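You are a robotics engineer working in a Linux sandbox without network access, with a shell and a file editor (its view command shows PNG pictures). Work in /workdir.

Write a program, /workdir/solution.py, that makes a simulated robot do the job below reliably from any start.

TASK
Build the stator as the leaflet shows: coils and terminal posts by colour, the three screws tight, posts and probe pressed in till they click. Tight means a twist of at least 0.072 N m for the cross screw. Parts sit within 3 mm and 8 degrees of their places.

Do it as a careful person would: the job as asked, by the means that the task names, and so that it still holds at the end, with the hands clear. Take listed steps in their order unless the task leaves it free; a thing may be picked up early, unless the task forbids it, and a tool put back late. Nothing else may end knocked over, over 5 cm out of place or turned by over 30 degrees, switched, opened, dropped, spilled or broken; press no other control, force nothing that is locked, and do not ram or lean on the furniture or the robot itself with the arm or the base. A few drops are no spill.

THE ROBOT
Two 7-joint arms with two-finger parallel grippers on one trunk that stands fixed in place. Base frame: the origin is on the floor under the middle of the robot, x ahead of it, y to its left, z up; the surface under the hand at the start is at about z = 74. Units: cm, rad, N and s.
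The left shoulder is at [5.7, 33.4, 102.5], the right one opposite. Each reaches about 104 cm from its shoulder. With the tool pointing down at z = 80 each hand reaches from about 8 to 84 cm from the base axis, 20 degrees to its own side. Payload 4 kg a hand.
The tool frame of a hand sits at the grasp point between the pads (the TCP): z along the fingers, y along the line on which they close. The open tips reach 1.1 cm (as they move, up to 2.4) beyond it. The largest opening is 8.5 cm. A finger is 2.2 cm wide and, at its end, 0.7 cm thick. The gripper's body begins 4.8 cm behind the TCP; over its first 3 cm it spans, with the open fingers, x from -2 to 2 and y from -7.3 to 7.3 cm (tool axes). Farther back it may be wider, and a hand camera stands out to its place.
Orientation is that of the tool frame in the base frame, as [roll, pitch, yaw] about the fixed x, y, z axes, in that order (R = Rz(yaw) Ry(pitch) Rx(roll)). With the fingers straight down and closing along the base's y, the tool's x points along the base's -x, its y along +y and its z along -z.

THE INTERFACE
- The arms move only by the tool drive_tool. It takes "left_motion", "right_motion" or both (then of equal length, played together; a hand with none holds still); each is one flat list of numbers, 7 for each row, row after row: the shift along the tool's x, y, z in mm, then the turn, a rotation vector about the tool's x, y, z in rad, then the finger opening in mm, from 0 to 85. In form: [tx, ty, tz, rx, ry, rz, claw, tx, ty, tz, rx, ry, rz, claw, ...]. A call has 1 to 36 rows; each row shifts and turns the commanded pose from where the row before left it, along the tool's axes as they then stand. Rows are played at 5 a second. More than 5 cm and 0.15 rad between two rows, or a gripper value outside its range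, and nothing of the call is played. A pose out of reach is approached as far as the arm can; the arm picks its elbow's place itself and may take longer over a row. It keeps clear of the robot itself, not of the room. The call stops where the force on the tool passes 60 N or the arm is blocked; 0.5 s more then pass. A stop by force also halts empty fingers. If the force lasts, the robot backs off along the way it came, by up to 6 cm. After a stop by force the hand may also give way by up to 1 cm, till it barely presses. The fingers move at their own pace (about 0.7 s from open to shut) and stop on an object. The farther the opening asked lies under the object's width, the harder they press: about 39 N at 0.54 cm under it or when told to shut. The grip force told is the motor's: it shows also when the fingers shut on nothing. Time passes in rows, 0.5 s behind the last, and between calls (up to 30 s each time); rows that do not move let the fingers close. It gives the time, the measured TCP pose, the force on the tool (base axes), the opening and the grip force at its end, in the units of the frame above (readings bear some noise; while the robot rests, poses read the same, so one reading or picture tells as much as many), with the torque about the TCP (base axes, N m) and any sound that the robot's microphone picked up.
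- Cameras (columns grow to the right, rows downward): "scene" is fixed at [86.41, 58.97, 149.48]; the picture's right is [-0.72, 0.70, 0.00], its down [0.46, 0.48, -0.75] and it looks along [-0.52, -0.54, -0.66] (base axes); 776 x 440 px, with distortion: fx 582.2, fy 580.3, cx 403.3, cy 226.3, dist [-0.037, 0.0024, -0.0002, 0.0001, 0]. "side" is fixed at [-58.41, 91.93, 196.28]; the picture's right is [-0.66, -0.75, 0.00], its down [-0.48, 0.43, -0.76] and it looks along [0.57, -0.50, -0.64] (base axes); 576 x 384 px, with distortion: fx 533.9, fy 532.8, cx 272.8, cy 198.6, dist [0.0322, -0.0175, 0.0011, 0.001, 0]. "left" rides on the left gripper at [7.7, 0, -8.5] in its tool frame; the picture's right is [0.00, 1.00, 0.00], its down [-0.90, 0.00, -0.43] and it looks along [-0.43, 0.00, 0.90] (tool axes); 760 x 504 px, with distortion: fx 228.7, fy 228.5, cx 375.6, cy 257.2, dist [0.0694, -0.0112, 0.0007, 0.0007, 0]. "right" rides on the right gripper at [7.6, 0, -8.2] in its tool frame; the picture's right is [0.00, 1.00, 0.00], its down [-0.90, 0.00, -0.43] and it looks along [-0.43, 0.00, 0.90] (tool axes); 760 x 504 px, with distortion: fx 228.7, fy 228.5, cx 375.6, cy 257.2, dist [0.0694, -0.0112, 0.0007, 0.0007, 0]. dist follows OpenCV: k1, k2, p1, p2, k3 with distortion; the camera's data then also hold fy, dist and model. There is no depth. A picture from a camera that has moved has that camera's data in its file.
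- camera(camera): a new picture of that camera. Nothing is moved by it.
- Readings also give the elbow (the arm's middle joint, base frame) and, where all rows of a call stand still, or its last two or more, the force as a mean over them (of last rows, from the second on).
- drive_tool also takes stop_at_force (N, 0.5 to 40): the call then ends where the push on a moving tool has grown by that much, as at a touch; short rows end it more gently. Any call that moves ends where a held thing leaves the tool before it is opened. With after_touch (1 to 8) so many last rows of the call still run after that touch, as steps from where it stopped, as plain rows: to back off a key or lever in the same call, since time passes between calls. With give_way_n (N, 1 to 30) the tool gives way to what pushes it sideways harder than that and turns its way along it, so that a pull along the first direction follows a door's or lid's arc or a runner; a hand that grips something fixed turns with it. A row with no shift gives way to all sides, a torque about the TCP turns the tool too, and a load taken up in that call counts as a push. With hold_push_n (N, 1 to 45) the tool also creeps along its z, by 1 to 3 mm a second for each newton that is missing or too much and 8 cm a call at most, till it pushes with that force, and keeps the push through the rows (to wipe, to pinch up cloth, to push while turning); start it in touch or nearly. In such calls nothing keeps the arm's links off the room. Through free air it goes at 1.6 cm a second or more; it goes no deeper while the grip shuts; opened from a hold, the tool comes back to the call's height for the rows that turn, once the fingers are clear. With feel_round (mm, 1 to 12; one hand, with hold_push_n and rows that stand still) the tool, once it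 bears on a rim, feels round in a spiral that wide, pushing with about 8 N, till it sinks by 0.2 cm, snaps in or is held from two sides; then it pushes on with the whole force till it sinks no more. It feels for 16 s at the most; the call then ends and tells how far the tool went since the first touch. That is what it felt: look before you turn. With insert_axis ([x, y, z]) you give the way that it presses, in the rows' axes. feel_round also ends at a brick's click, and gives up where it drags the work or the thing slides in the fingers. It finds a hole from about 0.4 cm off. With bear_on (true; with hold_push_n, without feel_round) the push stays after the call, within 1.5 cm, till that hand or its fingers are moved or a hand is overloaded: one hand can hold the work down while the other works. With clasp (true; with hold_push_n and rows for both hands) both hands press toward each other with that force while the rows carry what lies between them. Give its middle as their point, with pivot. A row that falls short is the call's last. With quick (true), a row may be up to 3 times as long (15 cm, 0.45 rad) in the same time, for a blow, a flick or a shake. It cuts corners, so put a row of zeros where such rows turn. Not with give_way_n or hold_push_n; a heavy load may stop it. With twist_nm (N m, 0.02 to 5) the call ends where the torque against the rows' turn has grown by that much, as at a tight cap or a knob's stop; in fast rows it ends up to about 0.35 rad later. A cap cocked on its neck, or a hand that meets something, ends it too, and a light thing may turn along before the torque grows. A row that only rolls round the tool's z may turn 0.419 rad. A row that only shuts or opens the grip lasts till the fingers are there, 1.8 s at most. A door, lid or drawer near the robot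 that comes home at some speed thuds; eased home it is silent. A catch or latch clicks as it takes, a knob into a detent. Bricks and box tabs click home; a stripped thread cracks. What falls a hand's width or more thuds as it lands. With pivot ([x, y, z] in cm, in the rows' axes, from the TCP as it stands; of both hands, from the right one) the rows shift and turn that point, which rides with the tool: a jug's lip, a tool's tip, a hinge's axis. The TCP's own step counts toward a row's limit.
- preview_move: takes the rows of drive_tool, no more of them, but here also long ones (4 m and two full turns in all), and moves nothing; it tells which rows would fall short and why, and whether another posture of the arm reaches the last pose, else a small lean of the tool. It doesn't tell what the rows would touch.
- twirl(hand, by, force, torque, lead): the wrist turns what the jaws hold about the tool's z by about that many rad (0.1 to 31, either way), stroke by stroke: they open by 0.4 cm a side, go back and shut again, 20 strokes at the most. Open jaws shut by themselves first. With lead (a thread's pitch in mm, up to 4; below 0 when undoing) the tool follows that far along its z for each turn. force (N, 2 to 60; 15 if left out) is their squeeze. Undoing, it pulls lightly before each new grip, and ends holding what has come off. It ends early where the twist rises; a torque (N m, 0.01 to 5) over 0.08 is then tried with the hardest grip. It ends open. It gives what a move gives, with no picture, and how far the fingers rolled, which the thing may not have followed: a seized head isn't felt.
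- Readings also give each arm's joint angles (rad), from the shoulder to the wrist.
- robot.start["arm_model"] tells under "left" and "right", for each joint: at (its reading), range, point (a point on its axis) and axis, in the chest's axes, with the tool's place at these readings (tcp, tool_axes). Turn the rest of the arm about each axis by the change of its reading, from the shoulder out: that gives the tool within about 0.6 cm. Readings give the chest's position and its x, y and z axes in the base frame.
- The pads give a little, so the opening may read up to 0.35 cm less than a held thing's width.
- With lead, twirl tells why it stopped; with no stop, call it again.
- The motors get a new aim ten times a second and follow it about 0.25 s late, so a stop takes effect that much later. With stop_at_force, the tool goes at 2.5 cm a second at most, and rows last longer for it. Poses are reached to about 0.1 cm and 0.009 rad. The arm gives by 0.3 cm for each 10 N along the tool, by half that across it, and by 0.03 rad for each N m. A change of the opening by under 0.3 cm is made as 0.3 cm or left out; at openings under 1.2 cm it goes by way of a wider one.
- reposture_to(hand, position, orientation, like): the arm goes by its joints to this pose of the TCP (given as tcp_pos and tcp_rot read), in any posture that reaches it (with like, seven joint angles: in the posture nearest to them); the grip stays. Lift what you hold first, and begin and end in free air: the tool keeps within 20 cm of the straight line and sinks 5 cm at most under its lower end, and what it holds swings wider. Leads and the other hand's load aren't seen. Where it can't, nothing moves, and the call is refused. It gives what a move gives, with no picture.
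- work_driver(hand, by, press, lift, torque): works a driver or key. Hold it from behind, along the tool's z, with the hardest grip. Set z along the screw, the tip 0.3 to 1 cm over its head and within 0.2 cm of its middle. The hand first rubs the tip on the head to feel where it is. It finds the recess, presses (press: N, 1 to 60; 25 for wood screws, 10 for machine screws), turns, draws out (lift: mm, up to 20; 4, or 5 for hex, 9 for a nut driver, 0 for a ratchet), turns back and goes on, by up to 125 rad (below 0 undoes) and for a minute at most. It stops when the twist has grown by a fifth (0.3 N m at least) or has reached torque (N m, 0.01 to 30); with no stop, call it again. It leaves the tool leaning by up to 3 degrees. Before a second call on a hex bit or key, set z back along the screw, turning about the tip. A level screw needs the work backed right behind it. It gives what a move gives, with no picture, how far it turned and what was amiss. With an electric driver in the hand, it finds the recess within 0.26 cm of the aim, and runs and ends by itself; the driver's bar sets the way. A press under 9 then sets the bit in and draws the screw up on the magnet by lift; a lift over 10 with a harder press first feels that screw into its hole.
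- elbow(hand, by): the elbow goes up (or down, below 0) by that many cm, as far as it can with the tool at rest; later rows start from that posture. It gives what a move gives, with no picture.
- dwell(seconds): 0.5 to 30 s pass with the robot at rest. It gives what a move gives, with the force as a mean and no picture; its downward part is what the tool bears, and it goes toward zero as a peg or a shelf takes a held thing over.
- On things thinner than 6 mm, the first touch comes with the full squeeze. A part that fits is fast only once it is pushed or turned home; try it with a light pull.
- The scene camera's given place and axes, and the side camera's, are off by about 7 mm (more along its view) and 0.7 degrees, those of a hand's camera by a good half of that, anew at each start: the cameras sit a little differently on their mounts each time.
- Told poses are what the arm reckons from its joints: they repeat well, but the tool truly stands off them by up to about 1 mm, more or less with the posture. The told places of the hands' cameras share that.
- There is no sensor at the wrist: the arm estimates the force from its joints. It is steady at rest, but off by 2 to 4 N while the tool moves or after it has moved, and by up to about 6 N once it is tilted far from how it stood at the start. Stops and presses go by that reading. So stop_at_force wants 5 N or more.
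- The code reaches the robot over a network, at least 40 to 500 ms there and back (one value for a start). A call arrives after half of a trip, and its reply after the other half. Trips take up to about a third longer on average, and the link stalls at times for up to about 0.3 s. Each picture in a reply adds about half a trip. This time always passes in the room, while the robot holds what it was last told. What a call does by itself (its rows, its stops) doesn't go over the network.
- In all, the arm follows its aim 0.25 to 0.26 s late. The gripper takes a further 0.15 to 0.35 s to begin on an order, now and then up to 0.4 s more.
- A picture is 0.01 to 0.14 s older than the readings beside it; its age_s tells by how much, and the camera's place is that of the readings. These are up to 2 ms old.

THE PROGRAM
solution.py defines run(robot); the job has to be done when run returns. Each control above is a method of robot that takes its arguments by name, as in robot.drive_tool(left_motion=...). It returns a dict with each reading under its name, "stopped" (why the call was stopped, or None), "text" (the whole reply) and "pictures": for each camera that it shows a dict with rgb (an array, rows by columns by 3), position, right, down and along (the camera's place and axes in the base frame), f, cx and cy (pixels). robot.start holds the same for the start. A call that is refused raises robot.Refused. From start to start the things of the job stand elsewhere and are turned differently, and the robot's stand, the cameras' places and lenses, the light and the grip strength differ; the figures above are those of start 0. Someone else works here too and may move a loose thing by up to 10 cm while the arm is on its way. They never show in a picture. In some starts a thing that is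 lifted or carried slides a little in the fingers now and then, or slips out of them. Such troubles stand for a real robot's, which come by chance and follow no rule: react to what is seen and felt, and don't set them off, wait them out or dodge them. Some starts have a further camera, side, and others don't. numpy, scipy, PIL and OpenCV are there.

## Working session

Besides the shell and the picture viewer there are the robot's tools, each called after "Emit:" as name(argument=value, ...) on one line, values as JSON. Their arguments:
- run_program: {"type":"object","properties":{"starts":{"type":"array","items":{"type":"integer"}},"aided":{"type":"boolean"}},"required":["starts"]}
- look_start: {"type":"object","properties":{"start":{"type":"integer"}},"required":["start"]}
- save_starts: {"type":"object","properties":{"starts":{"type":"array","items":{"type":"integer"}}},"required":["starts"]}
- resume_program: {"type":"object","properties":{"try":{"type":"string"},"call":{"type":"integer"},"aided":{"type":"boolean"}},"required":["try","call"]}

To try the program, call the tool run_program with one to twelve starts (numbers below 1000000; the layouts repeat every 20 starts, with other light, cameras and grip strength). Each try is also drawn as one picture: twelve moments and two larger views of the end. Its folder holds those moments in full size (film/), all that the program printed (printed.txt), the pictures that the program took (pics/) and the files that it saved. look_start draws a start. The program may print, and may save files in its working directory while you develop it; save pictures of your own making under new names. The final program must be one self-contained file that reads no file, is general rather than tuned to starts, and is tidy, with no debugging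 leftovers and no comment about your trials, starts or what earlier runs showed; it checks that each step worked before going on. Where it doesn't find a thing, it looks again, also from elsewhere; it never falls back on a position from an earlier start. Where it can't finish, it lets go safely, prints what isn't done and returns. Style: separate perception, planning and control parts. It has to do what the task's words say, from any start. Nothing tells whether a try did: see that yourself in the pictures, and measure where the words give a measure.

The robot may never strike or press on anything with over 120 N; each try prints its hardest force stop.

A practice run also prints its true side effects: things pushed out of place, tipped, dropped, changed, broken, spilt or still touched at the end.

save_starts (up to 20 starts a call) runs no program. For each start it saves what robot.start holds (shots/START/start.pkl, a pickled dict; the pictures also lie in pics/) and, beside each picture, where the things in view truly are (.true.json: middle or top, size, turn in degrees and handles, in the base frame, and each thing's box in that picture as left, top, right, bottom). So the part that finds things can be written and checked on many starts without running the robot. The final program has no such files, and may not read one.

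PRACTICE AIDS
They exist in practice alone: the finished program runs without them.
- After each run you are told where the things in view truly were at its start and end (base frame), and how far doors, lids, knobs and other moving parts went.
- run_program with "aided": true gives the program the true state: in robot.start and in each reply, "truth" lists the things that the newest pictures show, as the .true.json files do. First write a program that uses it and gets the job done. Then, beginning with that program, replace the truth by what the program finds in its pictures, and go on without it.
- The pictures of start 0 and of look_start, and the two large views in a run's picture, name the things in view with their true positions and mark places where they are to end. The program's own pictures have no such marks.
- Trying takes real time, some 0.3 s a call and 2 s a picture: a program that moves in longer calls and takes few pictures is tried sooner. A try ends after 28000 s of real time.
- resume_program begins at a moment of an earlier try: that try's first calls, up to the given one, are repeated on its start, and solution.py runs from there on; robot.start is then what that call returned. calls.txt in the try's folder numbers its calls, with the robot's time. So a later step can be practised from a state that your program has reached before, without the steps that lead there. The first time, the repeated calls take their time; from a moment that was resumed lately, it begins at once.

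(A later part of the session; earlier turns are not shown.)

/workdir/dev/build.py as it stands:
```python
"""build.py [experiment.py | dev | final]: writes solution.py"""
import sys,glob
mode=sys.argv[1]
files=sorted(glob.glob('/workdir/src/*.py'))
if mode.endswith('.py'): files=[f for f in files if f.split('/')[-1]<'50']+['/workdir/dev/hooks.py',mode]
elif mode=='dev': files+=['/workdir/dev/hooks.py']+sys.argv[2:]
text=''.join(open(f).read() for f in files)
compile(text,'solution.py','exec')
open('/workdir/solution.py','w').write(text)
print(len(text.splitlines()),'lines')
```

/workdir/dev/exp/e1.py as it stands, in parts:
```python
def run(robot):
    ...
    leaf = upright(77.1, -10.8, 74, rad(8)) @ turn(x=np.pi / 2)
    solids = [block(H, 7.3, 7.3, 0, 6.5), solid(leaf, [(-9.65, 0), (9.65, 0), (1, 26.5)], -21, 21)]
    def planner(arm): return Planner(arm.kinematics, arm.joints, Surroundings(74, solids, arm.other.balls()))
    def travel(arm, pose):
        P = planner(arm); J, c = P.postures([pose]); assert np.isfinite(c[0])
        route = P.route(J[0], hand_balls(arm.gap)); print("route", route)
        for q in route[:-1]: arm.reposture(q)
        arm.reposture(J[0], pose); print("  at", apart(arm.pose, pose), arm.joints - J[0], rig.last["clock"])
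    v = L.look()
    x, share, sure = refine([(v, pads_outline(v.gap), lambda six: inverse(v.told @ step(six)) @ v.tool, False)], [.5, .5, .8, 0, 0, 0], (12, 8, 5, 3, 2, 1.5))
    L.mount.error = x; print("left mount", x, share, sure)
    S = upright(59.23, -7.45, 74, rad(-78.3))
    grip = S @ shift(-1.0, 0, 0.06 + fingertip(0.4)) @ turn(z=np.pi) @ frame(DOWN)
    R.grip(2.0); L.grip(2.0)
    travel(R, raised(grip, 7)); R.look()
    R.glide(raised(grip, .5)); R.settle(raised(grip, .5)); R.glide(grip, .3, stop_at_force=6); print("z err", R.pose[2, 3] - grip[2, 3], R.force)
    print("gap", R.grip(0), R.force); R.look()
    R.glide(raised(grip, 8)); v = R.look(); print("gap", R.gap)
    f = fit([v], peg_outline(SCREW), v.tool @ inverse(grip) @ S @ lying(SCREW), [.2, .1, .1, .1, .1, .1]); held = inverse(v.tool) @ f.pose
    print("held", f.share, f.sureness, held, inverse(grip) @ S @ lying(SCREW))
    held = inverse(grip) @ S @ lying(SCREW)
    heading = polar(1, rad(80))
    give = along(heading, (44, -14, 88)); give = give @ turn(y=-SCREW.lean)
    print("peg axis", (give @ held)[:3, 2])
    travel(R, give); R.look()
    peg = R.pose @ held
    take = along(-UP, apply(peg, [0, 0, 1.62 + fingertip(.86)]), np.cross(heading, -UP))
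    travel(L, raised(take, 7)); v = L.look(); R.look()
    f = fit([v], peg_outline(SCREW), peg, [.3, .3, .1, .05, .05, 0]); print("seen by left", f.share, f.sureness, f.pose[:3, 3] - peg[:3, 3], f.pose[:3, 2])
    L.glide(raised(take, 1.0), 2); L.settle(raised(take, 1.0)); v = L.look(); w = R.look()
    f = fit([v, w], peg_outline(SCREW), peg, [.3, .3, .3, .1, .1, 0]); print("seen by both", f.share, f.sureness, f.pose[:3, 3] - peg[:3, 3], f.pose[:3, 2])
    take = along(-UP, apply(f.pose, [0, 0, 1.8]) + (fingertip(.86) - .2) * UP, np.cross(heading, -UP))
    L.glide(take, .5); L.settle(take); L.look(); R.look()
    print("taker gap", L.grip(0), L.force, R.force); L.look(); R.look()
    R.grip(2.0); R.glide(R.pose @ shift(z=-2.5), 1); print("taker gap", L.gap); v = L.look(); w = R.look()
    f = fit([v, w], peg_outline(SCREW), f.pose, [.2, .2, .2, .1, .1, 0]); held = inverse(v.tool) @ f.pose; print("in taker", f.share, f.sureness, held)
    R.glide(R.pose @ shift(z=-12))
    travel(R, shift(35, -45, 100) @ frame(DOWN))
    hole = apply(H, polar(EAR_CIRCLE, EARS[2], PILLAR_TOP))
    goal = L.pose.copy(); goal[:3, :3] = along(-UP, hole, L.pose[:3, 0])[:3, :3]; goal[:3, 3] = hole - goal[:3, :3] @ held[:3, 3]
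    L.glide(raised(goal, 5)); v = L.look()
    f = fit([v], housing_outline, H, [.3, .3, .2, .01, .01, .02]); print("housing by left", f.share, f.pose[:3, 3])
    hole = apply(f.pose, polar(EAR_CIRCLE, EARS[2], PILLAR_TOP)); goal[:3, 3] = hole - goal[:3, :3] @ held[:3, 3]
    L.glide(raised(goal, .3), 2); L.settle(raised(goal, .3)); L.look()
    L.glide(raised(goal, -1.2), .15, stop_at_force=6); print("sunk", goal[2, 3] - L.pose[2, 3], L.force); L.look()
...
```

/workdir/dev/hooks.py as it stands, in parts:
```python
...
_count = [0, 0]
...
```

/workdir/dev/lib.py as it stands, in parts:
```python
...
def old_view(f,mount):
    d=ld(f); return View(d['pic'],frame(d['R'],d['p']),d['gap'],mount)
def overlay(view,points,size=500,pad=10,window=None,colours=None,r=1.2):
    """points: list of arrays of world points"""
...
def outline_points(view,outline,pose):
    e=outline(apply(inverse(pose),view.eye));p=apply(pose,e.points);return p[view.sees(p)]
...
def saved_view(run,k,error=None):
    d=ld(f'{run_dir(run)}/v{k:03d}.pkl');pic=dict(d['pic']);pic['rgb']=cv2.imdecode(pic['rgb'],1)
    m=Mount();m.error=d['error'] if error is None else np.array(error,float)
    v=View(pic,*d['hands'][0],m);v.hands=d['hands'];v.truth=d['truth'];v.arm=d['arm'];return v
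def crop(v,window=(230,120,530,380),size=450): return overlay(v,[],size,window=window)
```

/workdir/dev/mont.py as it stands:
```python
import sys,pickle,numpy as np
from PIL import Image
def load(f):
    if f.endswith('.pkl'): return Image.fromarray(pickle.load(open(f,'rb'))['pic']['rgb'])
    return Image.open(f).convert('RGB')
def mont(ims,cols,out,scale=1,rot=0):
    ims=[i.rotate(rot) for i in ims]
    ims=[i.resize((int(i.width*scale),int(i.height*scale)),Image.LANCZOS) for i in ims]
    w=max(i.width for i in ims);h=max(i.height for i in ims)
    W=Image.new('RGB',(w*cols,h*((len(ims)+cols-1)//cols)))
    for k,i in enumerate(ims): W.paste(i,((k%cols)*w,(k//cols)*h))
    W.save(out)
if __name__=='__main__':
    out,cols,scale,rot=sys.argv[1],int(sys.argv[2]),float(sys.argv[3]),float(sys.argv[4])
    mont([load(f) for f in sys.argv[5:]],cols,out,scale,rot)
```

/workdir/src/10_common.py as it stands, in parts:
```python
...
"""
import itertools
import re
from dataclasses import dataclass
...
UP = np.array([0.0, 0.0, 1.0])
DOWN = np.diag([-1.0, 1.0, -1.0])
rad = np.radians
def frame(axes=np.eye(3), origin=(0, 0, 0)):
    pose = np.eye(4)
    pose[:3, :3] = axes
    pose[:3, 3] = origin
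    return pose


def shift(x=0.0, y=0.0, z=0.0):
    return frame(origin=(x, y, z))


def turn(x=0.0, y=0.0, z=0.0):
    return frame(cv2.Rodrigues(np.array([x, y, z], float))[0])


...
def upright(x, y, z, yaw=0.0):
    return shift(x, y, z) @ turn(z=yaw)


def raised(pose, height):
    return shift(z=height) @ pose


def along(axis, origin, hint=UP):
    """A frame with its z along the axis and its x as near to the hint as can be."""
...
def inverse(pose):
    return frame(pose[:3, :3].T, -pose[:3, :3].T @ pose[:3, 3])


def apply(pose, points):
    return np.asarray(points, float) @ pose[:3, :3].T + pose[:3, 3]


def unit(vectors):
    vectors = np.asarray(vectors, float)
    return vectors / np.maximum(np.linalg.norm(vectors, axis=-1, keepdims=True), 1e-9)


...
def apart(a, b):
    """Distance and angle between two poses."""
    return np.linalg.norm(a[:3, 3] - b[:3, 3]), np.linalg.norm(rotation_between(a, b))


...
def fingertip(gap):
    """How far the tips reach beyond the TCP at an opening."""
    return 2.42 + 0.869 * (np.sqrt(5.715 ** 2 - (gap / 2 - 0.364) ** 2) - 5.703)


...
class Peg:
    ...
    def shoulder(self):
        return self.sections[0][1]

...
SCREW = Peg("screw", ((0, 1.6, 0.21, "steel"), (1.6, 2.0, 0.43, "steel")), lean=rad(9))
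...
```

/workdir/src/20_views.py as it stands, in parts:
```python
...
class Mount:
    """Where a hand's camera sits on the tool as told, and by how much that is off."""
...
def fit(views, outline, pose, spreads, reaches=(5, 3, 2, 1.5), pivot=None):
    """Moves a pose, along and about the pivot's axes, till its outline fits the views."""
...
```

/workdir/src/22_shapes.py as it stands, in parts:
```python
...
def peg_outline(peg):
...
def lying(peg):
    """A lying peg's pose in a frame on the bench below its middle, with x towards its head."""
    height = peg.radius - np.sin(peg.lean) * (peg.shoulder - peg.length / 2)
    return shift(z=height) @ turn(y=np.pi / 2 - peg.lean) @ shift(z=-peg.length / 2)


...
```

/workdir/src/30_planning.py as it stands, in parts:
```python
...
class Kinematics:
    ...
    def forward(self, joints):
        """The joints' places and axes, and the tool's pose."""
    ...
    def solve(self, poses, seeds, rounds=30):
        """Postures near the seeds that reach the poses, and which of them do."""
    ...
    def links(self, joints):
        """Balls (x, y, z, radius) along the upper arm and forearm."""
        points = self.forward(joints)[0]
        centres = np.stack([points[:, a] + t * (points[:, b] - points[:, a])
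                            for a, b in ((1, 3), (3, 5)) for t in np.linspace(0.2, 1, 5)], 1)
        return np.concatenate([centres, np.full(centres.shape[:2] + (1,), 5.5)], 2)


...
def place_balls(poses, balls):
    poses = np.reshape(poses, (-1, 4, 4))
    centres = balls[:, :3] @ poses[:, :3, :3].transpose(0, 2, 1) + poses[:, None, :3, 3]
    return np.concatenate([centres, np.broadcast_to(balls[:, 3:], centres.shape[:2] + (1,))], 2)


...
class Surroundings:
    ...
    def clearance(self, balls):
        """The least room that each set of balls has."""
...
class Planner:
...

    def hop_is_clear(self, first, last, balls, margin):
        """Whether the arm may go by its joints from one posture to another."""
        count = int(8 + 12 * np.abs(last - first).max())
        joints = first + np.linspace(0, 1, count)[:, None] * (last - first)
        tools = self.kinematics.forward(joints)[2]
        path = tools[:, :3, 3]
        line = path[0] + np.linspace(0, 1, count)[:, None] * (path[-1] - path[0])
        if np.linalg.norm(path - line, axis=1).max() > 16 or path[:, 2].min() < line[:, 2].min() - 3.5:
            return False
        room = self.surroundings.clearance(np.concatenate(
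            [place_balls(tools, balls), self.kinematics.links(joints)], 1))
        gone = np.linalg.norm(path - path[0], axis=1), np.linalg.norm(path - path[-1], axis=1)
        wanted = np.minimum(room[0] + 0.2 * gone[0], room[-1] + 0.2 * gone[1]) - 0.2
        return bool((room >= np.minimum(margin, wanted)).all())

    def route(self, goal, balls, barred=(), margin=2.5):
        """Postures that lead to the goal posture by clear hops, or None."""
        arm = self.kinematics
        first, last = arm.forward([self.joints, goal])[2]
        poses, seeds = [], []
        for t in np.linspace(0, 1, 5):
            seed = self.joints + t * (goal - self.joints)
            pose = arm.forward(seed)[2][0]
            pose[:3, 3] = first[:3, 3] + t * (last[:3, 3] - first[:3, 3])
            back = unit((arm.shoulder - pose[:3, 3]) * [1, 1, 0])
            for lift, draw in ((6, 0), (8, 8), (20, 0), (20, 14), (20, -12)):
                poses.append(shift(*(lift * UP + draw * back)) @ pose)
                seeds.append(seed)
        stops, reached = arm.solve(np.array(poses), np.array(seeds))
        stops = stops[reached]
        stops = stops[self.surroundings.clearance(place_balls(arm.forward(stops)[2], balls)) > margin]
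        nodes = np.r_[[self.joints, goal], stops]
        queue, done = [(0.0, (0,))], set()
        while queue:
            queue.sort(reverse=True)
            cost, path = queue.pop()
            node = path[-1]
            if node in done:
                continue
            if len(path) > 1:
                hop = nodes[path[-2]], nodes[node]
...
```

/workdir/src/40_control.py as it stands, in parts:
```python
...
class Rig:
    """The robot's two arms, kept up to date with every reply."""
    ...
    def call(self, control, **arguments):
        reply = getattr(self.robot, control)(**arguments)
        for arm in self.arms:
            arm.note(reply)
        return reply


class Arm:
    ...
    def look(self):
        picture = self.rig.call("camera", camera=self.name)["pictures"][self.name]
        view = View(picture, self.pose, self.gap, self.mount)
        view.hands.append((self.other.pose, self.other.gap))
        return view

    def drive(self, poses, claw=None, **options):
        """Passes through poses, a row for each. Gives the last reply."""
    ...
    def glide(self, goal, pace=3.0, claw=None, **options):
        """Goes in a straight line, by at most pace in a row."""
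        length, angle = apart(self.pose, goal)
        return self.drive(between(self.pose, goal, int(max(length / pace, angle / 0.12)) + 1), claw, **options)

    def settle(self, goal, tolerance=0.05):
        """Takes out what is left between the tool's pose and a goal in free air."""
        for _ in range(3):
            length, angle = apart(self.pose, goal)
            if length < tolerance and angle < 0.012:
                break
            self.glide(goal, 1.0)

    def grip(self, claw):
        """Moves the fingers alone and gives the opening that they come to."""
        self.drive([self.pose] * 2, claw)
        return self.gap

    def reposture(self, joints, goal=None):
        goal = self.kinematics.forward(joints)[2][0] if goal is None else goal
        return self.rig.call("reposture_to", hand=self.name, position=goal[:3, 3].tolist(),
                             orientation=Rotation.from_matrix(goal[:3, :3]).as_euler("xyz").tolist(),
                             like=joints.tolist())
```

View /workdir/tmp/a.png

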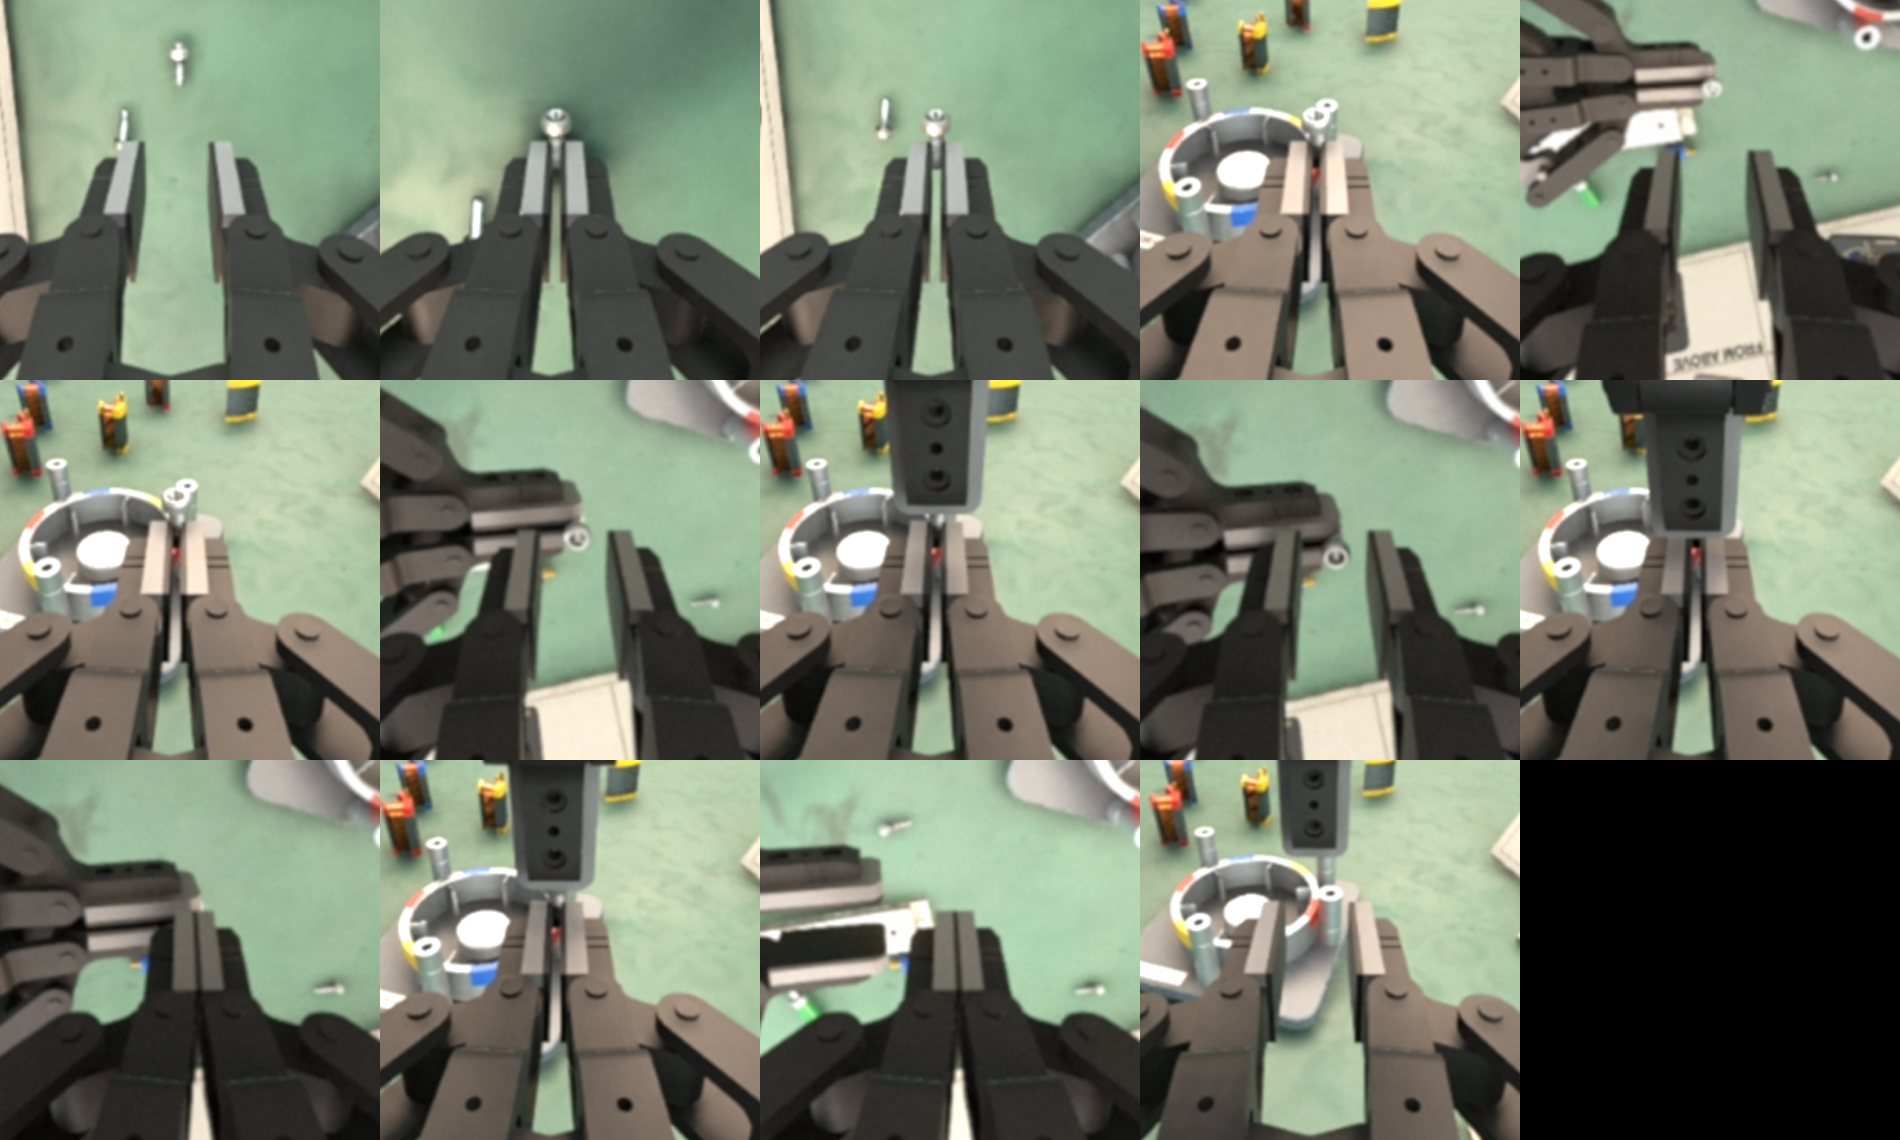

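```bash
cd /workdir; ls -l --time-style=full-iso runs/009_start0/ | awk '{print $7,$9}' | head -30; cat runs/009_start0/calls.txt | cut -c1-110; cat > /tmp/v.py <<'E'
import sys;sys.path.insert(0,'/workdir/dev')
from lib import *
from scipy.optimize import least_squares
R='/workdir/runs/006_start0/'
m=Mount();m.error=np.array([.19,.38,-1.2,-.001,-.002,-.005])
V=[old_view(R+f's{k}.pkl',m) for k in range(3)]+[saved_view(9,2)]
P=upright(59.23,-7.45,74,rad(-78.3))@lying(SCREW)
ims=[overlay(v,[outline_points(v,peg_outline(SCREW),P)],380,pad=6) for v in V]
held=inverse(upright(0,0,0)@shift(-1.0, 0, 0.06 + fingertip(0.4)) @ turn(z=np.pi) @ frame(DOWN))@lying(SCREW)
for k in (3,4,5):
    v=saved_view(9,k);ims.append(overlay(v,[outline_points(v,peg_outline(SCREW),v.tool@held)],380,pad=6))
for k in (6,8,10):
    v=saved_view(9,k);ims.append(overlay(v,[outline_points(v,peg_outline(SCREW),saved_view(9,7).tool@held)],380,pad=6))
mont(ims,5,'/workdir/tmp/a.png')
E
python /tmp/v.py
```

```text
 
00:00:00.000000000 calls.txt
18:16:12.570573705 film
00:00:00.000000000 film.png
18:16:05.689034815 pics
18:16:06.914573435 printed.txt
18:15:10.655175078 solution.py
18:15:12.426753028 v001.pkl
18:15:22.132924371 v002.pkl
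18:15:27.241112073 v003.pkl
18:15:29.470313725 v004.pkl
18:15:40.067875216 v005.pkl
18:15:45.329639157 v006.pkl
18:15:46.528904294 v007.pkl
18:15:50.799724748 v008.pkl
18:15:51.930572719 v009.pkl
18:15:56.256892870 v010.pkl
18:15:57.364205270 v011.pkl
18:15:59.869873674 v012.pkl
18:16:01.101250229 v013.pkl
18:16:04.631820079 v014.pkl
18:16:05.737282897 v015.pkl
1 0.1 s camera
2 1.9 s drive_tool
3 3.7 s drive_tool
4 17.0 s reposture_to
5 17.1 s camera
6 18.4 s drive_tool
7 19.2 s drive_tool
8 20.1 s drive_tool
9 20.9 s drive_tool
10 21.9 s drive_tool
11 23.5 s drive_tool
12 23.6 s camera
13 25.0 s drive_tool
14 25.1 s camera
15 27.5 s reposture_to
16 32.3 s reposture_to
17 35.4 s reposture_to
18 35.5 s camera
19 40.2 s reposture_to
20 40.3 s camera
21 40.5 s camera
22 42.0 s drive_tool
23 42.8 s drive_tool
24 43.6 s drive_tool
25 44.5 s drive_tool
26 44.6 s camera
27 44.8 s camera
28 45.9 s drive_tool
29 46.8 s drive_tool
30 47.6 s drive_tool
31 48.4 s drive_tool
32 48.5 s camera
33 48.8 s camera
34 50.5 s drive_tool
35 50.6 s camera
36 50.8 s camera
37 52.5 s drive_tool
38 53.8 s drive_tool
39 53.9 s camera
40 54.1 s camera
41 55.8 s drive_tool
```

View /workdir/tmp/a.png

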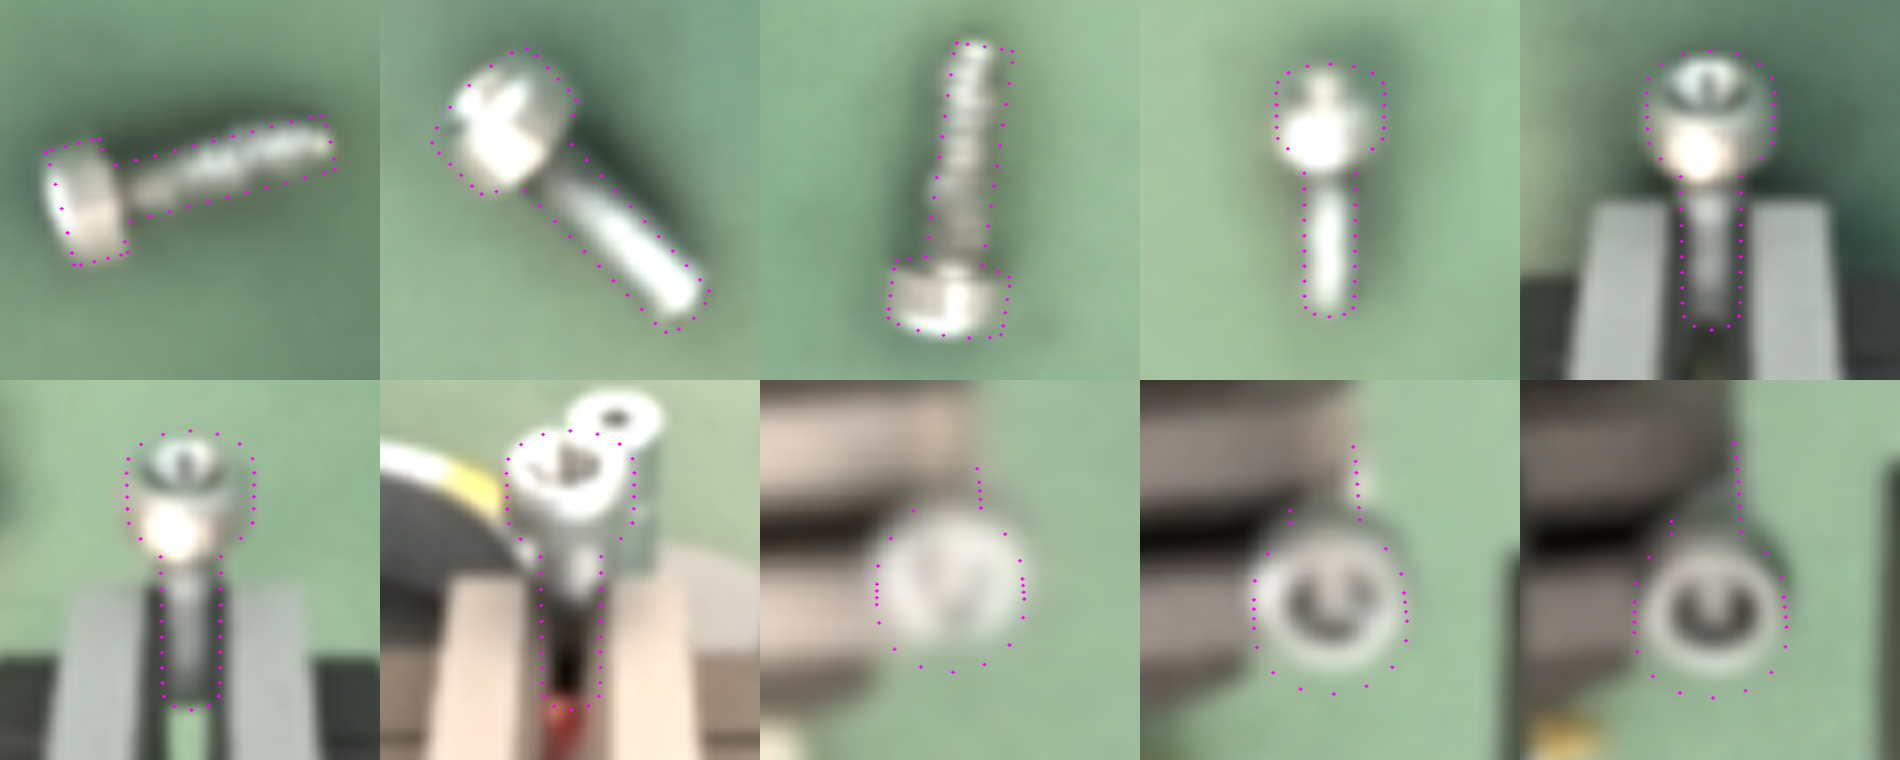

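```bash
cd /workdir; python - <<'E'
p='src/30_planning.py';s=open(p).read()
a=s.index("    def hop_is_clear(")
s=s[:a]+'''    def hop_is_clear(self, first, last, balls, margin):
        """Whether the arm may go by its joints from one posture to another."""
        count = int(8 + 12 * np.abs(last - first).max())
        joints = np.linspace(first, last, count)
        tools = self.kinematics.forward(joints)[2]
        path = tools[:, :3, 3]
        if np.linalg.norm(path - np.linspace(path[0], path[-1], count), axis=1).max() > 16:
            return False
        if path[:, 2].min() < path[[0, -1], 2].min() - 3.5:
            return False
        room = self.surroundings.clearance(np.concatenate(
            [place_balls(tools, balls), self.kinematics.links(joints)], 1))
        gone = np.linalg.norm(path - path[0], axis=1), np.linalg.norm(path - path[-1], axis=1)
        wanted = np.minimum(room[0] + 0.2 * gone[0], room[-1] + 0.2 * gone[1]) - 0.2
        return bool((room >= np.minimum(margin, wanted)).all())

    def waypoints(self, goal, balls, margin):
        """Free postures between the present one and the goal, higher up or to the side."""
        arm = self.kinematics
        ends = arm.forward([self.joints, goal])[2][:, :3, 3]
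        outward = np.array([0, np.sign(arm.shoulder[1]), 0])
        poses, seeds = [], []
        for t in np.linspace(0, 1, 6):
            seed = self.joints + t * (goal - self.joints)
            pose = arm.forward(seed)[2][0]
            pose[:3, 3] = ends[0] + t * (ends[1] - ends[0])
            back = unit((arm.shoulder - pose[:3, 3]) * [1, 1, 0])
            for lift, draw, side in ((6, 0, 0), (8, 8, 0), (10, 0, 16), (20, 0, 0), (20, 14, 0), (20, -12, 0)):
                poses.append(shift(*(lift * UP + draw * back + side * outward)) @ pose)
                seeds.append(seed)
        stops, reached = arm.solve(np.array(poses), np.array(seeds))
        rolled = [np.r_[self.joints[:6], goal[6]], np.r_[goal[:6], self.joints[6]]]
        stops = np.r_[rolled, stops[reached]]
        return stops[self.surroundings.clearance(place_balls(arm.forward(stops)[2], balls)) > margin]

    def route(self, goal, balls, barred=(), margin=2.5):
        """Postures that lead to the goal posture by clear hops, or None."""
        nodes = np.r_[[self.joints, goal], self.waypoints(goal, balls, margin)]
        queue, done = [(0.0, (0,))], set()
        while queue:
            cost, path = heapq.heappop(queue)
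            node = path[-1]
            if node in done:
                continue
            if len(path) > 1:
                hop = nodes[path[-2]], nodes[node]
                if any(np.allclose(hop, bar, atol=0.1) for bar in barred):
                    continue
                if not self.hop_is_clear(*hop, balls, margin):
                    continue
            if node == 1:
                return nodes[list(path[1:])]
            done.add(node)
            for other in set(range(1, len(nodes))) - done:
                heapq.heappush(queue, (cost + hop_time(nodes[node], nodes[other]), path + (other,)))
        return None


def only_rolls(first, last):
    return np.abs(last - first)[:6].max() < 0.03


def keeps_wrist_bent(first, last):
    """Whether the tool can be driven along a hop without the wrist flipping."""
    return first[5] * last[5] > 0 and min(abs(first[5]), abs(last[5])) > 0.3


def hop_time(first, last):
    pace = 0.5 if only_rolls(first, last) else 1.4 if keeps_wrist_bent(first, last) else 2.8
    return 1 + pace * np.abs(last - first).max()
'''
open(p,'w').write(s)
p='src/10_common.py';s=open(p).read()
s=s.replace("import itertools\n","import heapq\nimport itertools\n");open(p,'w').write(s)
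p='src/40_control.py';s=open(p).read()
a=s.index("    def reposture(")
s=s[:a]+'''    def hop(self, first, last, goal):
        """Goes from one planned posture to the next, whose tool pose is the goal."""
        if only_rolls(first, last):
            change = last[6] - self.joints[6]
            sense = np.sign(self.kinematics.axes[6] @ self.kinematics.tool[:3, 2])
            count = int(abs(change) / 0.4) + 1
            self.drive([self.pose @ turn(z=sense * change * k / count) for k in range(1, count + 1)])
        elif keeps_wrist_bent(first, last):
            path = [*self.kinematics.forward(np.linspace(self.joints, last, 150)[1:-1])[2], goal]
            kept = [self.pose]
            for pose, following in zip(path, path[1:]):
                length, angle = apart(kept[-1], following)
                if length > 4.5 or angle > 0.14:
                    kept.append(pose)
            self.drive(kept[1:] + [goal])
        if np.abs(self.joints - last).max() > 0.3 or apart(self.pose, goal)[0] > 2:
            self.rig.call("reposture_to", hand=self.name, position=goal[:3, 3].tolist(), like=last.tolist(),
                          orientation=Rotation.from_matrix(goal[:3, :3]).as_euler("xyz").tolist())
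'''
s=s.replace('''    def settle(self, goal, tolerance=0.05):''','''    def settle(self, goal, tolerance=0.06):''').replace("for _ in range(3):\n            length, angle = apart(self.pose, goal)","for _ in range(2):\n            length, angle = apart(self.pose, goal)")
open(p,'w').write(s)
p='dev/exp/e1.py';s=open(p).read()
a=s.index("        for q in route[:-1]");b=s.index("    v = L.look()\n")
s=s[:a]+'''        for k, (a, b) in enumerate(zip([arm.joints, *route], route)):
            arm.hop(a, b, pose if k == len(route) - 1 else arm.kinematics.forward(b)[2][0]); print("  hop", arm.joints - b, rig.last["clock"], _count[1])
        print("  at", np.array(apart(arm.pose, pose)))
'''+s[b:]
a=s.index("    f = fit([v], peg_outline(SCREW), v.tool @");b=s.index("    held = inverse(grip)")
s=s[:a]+s[b:]
s=s.replace("shift(-1.0, 0, 0.06","shift(-1.15, 0, 0.06").replace("    R.glide(raised(grip, 8)); v = R.look()","    grip = R.pose; R.glide(raised(grip, 8)); v = R.look()")
a=s.index("    take = along(-UP, apply(peg");b=s.index("    R.glide(R.pose @ shift(z=-12))")
s=s[:a]+'''    take = along(-UP, apply(peg, [0, 0, 1.5 + fingertip(.86)]), np.cross(heading, -UP))
    L.grip(1.6); travel(L, raised(take, 6)); L.glide(raised(take, 1), 2); L.glide(take, .5); L.settle(take); L.look(); R.look(); print(L.pose[:3, 3] - take[:3, 3], L.force, R.force)
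    print("taker gap", L.grip(0), L.force, R.force); L.look(); R.look(); held = inverse(L.pose) @ peg
    R.grip(1.6); R.glide(R.pose @ shift(z=-2.5), 1); print("taker gap", L.gap); v = L.look(); w = R.look()
    f = fit([v, w], peg_outline(SCREW), peg, [.1, .1, .1, .05, .05, 0]); print("in taker", f.share, f.sureness, held, inverse(v.tool) @ f.pose)
'''+s[b:]
open(p,'w').write(s)
E
python dev/build.py dev/exp/e1.py
```

```text
1100 lines
```

Emit:
run_program(starts=[0], aided=true)

```text
start 0: the program ran to its end; ended at 261 s after 55 calls; force stops 0; side effects: none; picture: runs/010_start0/film.png
truly, at the start (base frame, cm): stator housing middle [41.1, 1.2, 77.3], turned -26.0 degrees; red stator coil middle [33.6, 17.3, 77.1], turned 15.0 degrees; yellow stator coil middle [57.7, 25.6, 77.1], turned -81.0 degrees; blue stator coil middle [33.5, 44.4, 77.1], turned 132.0 degrees; red stator coil middle [48.4, 30.8, 77.1], turned 9.0 degrees; yellow stator coil middle [42.5, 20.5, 77.1], turned -7.0 degrees; blue stator coil middle [33.8, 27.3, 77.1], turned 22.0 degrees; connection ring middle [32.1, -24.6, 74.9], turned -97.0 degrees; cross screw middle [39.9, -12.3, 74.3], turned 153.0 degrees; cross screw middle [61.2, -3.8, 74.3], turned -24.0 degrees; cross screw middle [59.2, -7.5, 74.4], turned 104.0 degrees; red terminal post middle [53.0, -31.6, 76.1], turned -90.0 degrees; yellow terminal post middle [53.0, -35.2, 76.1], turned -90.0 degrees; blue terminal post middle [56.1, -16.5, 74.7], turned 87.0 degrees; temperature probe middle [57.9, -25.8, 74.7], turned 16.0 degrees; leaflet middle [77.1, -10.8, 87.3], turned -82.0 degrees
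truly, at the end (base frame, cm): stator housing middle [41.1, 1.2, 77.3], turned -26.0 degrees; red stator coil middle [33.6, 17.3, 77.1], turned 15.0 degrees; yellow stator coil middle [57.7, 25.6, 77.1], turned -81.0 degrees; blue stator coil middle [33.5, 44.4, 77.1], turned 132.0 degrees; red stator coil middle [48.4, 30.8, 77.1], turned 9.0 degrees; yellow stator coil middle [42.5, 20.5, 77.1], turned -7.0 degrees; blue stator coil middle [33.8, 27.3, 77.1], turned 22.0 degrees; connection ring middle [32.1, -24.6, 74.9], turned -97.0 degrees; cross screw middle [39.9, -12.3, 74.3], turned 153.0 degrees; cross screw middle [61.2, -3.8, 74.3], turned -24.0 degrees; cross screw middle [38.4, -4.2, 80.7], turned -81.0 degrees; red terminal post middle [53.0, -31.6, 76.1], turned -90.0 degrees; yellow terminal post middle [53.0, -35.2, 76.1], turned -90.0 degrees; blue terminal post middle [56.1, -16.5, 74.7], turned 87.0 degrees; temperature probe middle [57.9, -25.8, 74.7], turned 16.0 degrees; cross screwdriver middle [35.6, -41.2, 75.5], turned -16.0 degrees
  2.404]]
  hop [-0.017  0.003 -0.035 -0.001  0.023  0.001 -0.013] 42.1 23
  at [0.061 0.002]
   view 6 left call 26 t=None at [ 44.3  -11.77  91.82]
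   view 7 right call 27 t=None at [ 43.95 -14.09  88.07]
[-0.019  0.024 -0.008] [2.1 0.4 0. ] [ 1.6  1.9 -1.3]
taker gap 0.85 [1.6 0.8 0.1] [ 1.   1.4 -1.5]
   view 8 left call 29 t=None at [ 44.33 -11.78  91.87]
   view 9 right call 30 t=None at [ 43.95 -14.11  88.06]
taker gap 0.85
   view 10 left call 33 t=None at [ 44.32 -11.79  91.87]
   view 11 right call 34 t=None at [ 43.59 -16.53  88.43]
in taker 0.6870385892489301 [0.02  0.019 0.053 0.02  0.027 0.   ] [[ 0.011  1.     0.     0.007]
 [ 1.    -0.011  0.003 -0.028]
 [ 0.003  0.    -1.     3.972]
 [ 0.     0.     0.     1.   ]] [[ 0.013  0.998  0.065  0.102]
 [ 0.998 -0.009 -0.062  0.041]
 [-0.061  0.066 -0.996  3.971]
 [ 0.     0.     0.     1.   ]]
route [[-0.829  0.201 -0.046  2.428  1.93  -1.044 -0.816]
 [ 0.176 -0.217 -0.171  2.381  0.849  0.742 -2.308]
 [-0.298  0.069  0.105  1.947 -0.008  1.127 -2.735]]
  hop [ 0.056  0.001  0.067  0.001 -0.005 -0.019  0.015] 55.6 37
  hop [-0.061 -0.003 -0.049  0.001 -0.004 -0.014  0.011] 61.9 38
  hop [ 0.054  0.003  0.059 -0.003 -0.006  0.007  0.005] 65.3 39
  at [0.054 0.007]
   view 12 left call 41 t=None at [38.33 -4.13 89.48]
housing by left 0.7273075467064267 [40.959  1.303 74.012]
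   view 13 left call 45 t=None at [38.36 -4.15 84.81]
   [46 t=72.3] drive_tool: stopped in row 8 (left hand): the force on the tool changed by as much as was asked; the commanded pose now lies on the row's line, as far along as the tool got | stopped in row 8 (left hand): the force on the tool changed by as much as was asked; the commanded pose now lies on the row's line, as far along as the tool got
sunk 0.3062843384103786 [2.1 0.  2.2]
   view 14 left call 47 t=None at [38.32 -4.22 84.14]
   [48 t=144.0] twirl: None | fingers rolled: 16.755 strokes: 6
sunk 0.4462843384103792 [ 2.1 -0.4  1. ] 1.5
   view 15 left call 49 t=None at [38.37 -4.21 84.  ]
   [50 t=214.9] twirl: None | fingers rolled: 15.708 strokes: 6
sunk 0.5662843384103837 [ 1.6 -0.9  1.3] 1.5
   view 16 left call 51 t=None at [38.37 -4.18 83.88]
   [52 t=259.8] twirl: the twist at the wrist rose to the torque asked for | fingers rolled: 4.957 strokes: 4 stopped: the twist at the wrist rose to the torque asked for
sunk 0.6162843384103809 [1.7 0.2 1. ] 1.56
   view 17 left call 53 t=None at [38.32 -4.2  83.83]
   view 18 left call 55 t=None at [38.36 -4.16 87.8 ]
```

```bash
cd /workdir; ls -l --time-style=full-iso runs/010_start0/*.pkl | awk '{print $7,$9}' | tail -7; head -22 runs/010_start0/printed.txt | cut -c1-150; cat > /tmp/v.py <<'E'
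import sys;sys.path.insert(0,'/workdir/dev')
from lib import *
mont([crop(saved_view(10,k),(310,210,450,350),380) for k in (6,7,8,9,10,11,12,13,14,18)],5,'/workdir/tmp/a.png')
for k in (10,13,14,15,16,17,18):
    v=saved_view(10,k);print(k,[t for t in (v.truth['things'] if isinstance(v.truth,dict) else v.truth) if t['name']=='cross screw' and t['centre'][2]>78])
print(v.truth.keys() if isinstance(v.truth,dict) else [ (t['name'],list(t)) for t in v.truth][-3:])
E
python /tmp/v.py
```

```text
18:19:17.174625830 runs/010_start0/v012.pkl
18:19:21.690690780 runs/010_start0/v013.pkl
18:19:25.948779495 runs/010_start0/v014.pkl
18:20:28.917713806 runs/010_start0/v015.pkl
18:21:31.591457437 runs/010_start0/v016.pkl
18:22:15.879486901 runs/010_start0/v017.pkl
18:22:17.777283759 runs/010_start0/v018.pkl
   view 1 left call 1 t=None at [ 47.49  34.1  101.54]
left mount [-0.361  0.262 -0.411  0.     0.     0.   ] 1.0 [0.005 0.01  0.02  0.    0.    0.   ]
route [[ 0.133  0.33  -0.506  1.377  0.157  1.473 -1.836]
 [ 0.459  0.862 -0.01   1.222  0.009  1.058 -1.836]]
  hop [ 0.003  0.002  0.009 -0.005 -0.005  0.005  0.003] 14.0 5
  hop [ 0.009 -0.002  0.02   0.    -0.021  0.     0.014] 17.7 7
  at [0.06  0.004]
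   view 2 right call 8 t=None at [58.97 -6.29 83.53]
z err -0.00838272985753008 [ 0.5 -1.9  0.1]
gap 0.37 [ 0.3 -2.  -0.4]
   view 3 right call 14 t=None at [59.01 -6.3  76.52]
   view 4 right call 16 t=None at [58.97 -6.28 84.52]
gap 0.37
peg axis [-0.001 -0.002  1.   ]
route [[ 0.741  0.412  0.123  1.977  0.766  0.39  -1.574]
 [-0.105  0.436 -0.063  2.34   1.407 -0.81  -0.555]
 [-0.341  1.028 -0.015  2.16   1.722 -1.394  0.044]]
  hop [ 0.041  0.     0.048  0.004 -0.026 -0.011  0.017] 27.9 17
  hop [ 0.009  0.002  0.016  0.002 -0.006 -0.014  0.002] 33.6 18
  hop [-0.055 -0.003 -0.071 -0.003  0.025  0.064 -0.02 ] 35.2 19
  at [0.163 0.007]
   view 5 right call 20 t=None at [ 43.92 -14.11  88.09]
10 [{'name': 'cross screw', 'centre': [44.3, -11.8, 88.9], 'size': [0.9, 0.9, 2.0], 'yaw': -99.0, 'tilt': 0, 'foot_top_z': [87.9, 89.9]}]
13 [{'name': 'cross screw', 'centre': [38.3, -4.2, 81.9], 'size': [0.9, 0.9, 2.0], 'yaw': -99.0, 'tilt': 0, 'foot_top_z': [80.9, 82.9]}]
14 [{'name': 'cross screw', 'centre': [38.3, -4.2, 81.2], 'size': [0.9, 0.9, 2.0], 'yaw': -100.0, 'tilt': 0, 'foot_top_z': [80.2, 82.2]}]
15 [{'name': 'cross screw', 'centre': [38.3, -4.2, 81.0], 'size': [0.9, 0.9, 2.0], 'yaw': 20.0, 'tilt': 0, 'foot_top_z': [80.0, 82.0]}]
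16 [{'name': 'cross screw', 'centre': [38.3, -4.2, 80.8], 'size': [0.9, 0.9, 2.0], 'yaw': -162.0, 'tilt': 0, 'foot_top_z': [79.8, 81.8]}]
17 [{'name': 'cross screw', 'centre': [38.4, -4.2, 80.7], 'size': [0.9, 0.9, 2.0], 'yaw': -81.0, 'tilt': 0, 'foot_top_z': [79.7, 81.7]}]
18 [{'name': 'cross screw', 'centre': [38.4, -4.2, 80.7], 'size': [0.9, 0.9, 2.0], 'yaw': -81.0, 'tilt': 0, 'foot_top_z': [79.7, 81.7]}]
[('blue terminal post', ['name', 'centre', 'size', 'yaw', 'tilt', 'foot_top_z']), ('temperature probe', ['name', 'centre', 'size', 'yaw', 'tilt', 'foot_top_z']), ('cross screwdriver', ['name', 'centre', 'size', 'yaw', 'tilt', 'foot_top_z', 'handles'])]
```

View /workdir/tmp/a.png

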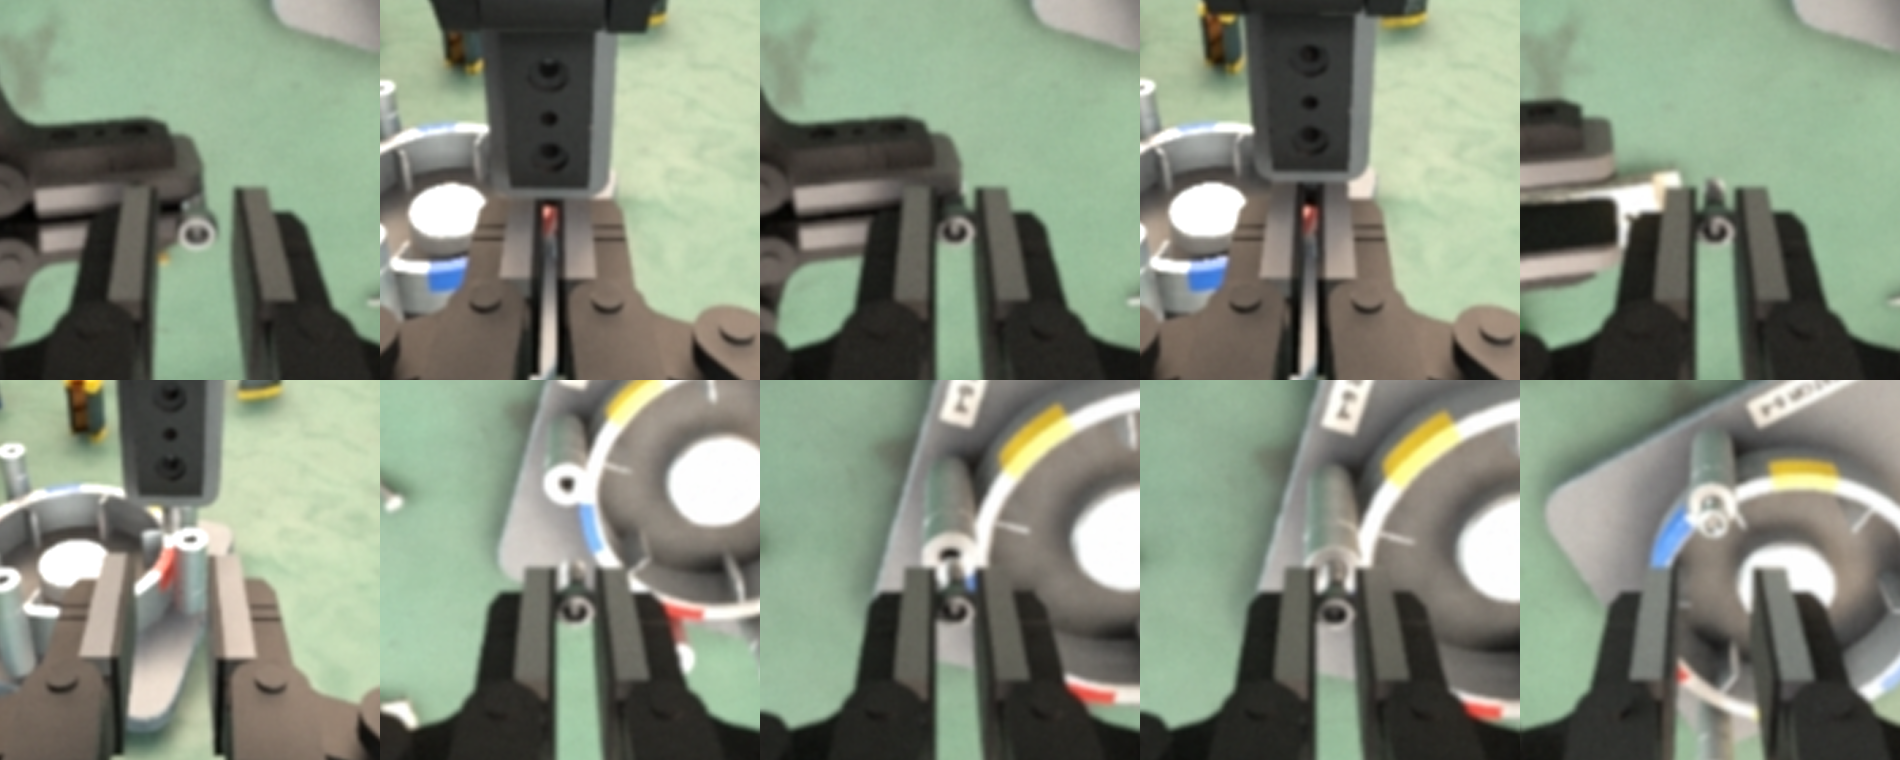

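```bash
cd /workdir
cat > dev/exp/e2.py <<'E'


def run(robot):
    print([k for k in robot.start])
    st = _pickle.load(open("/workdir/shots/0/start.pkl", "rb"))
    for k in st:
        if k not in robot.start: robot.start[k] = st[k]
    rig = Rig(robot); L, R = rig.arms
    def tq(): return np.array(rig.last["left_torque"])
    L.glide(raised(L.pose, .03)); print(tq(), L.gap)
    print(L.grip(0), tq(), L.force, rig.last["left_grasp_force"], L.joints[6])
    for k in range(14):
        L.drive([L.pose @ turn(z=.06)]); print(k, tq(), L.force, L.joints[6], rig.last["left_grasp_force"])
    L.grip(1.6); L.look(); print(tq())
    L.glide(raised(L.pose, 4))
    for quick in (False, True):
        for sense in (-1, 1):
            t = rig.last["clock"]; q = L.joints[6]
            L.drive([L.pose @ turn(z=sense * .4 * k) for k in range(1, 6)], quick=quick); print("roll", quick, rig.last["clock"] - t, L.joints[6] - q)
    for sense in (-1, 1):
        t = rig.last["clock"]; q = L.joints[6]
        L.drive([L.pose @ turn(z=sense * .14 * k) for k in range(1, 15)]); print("roll", rig.last["clock"] - t, L.joints[6] - q)
E
python dev/build.py dev/exp/e2.py; tail -8 runs/010_start0/calls.txt
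```

```text
1073 lines
48 144.0 s twirl
49 144.1 s camera
50 214.9 s twirl
51 215.1 s camera
52 259.8 s twirl
53 259.9 s camera
54 261.1 s drive_tool
55 261.2 s camera
```

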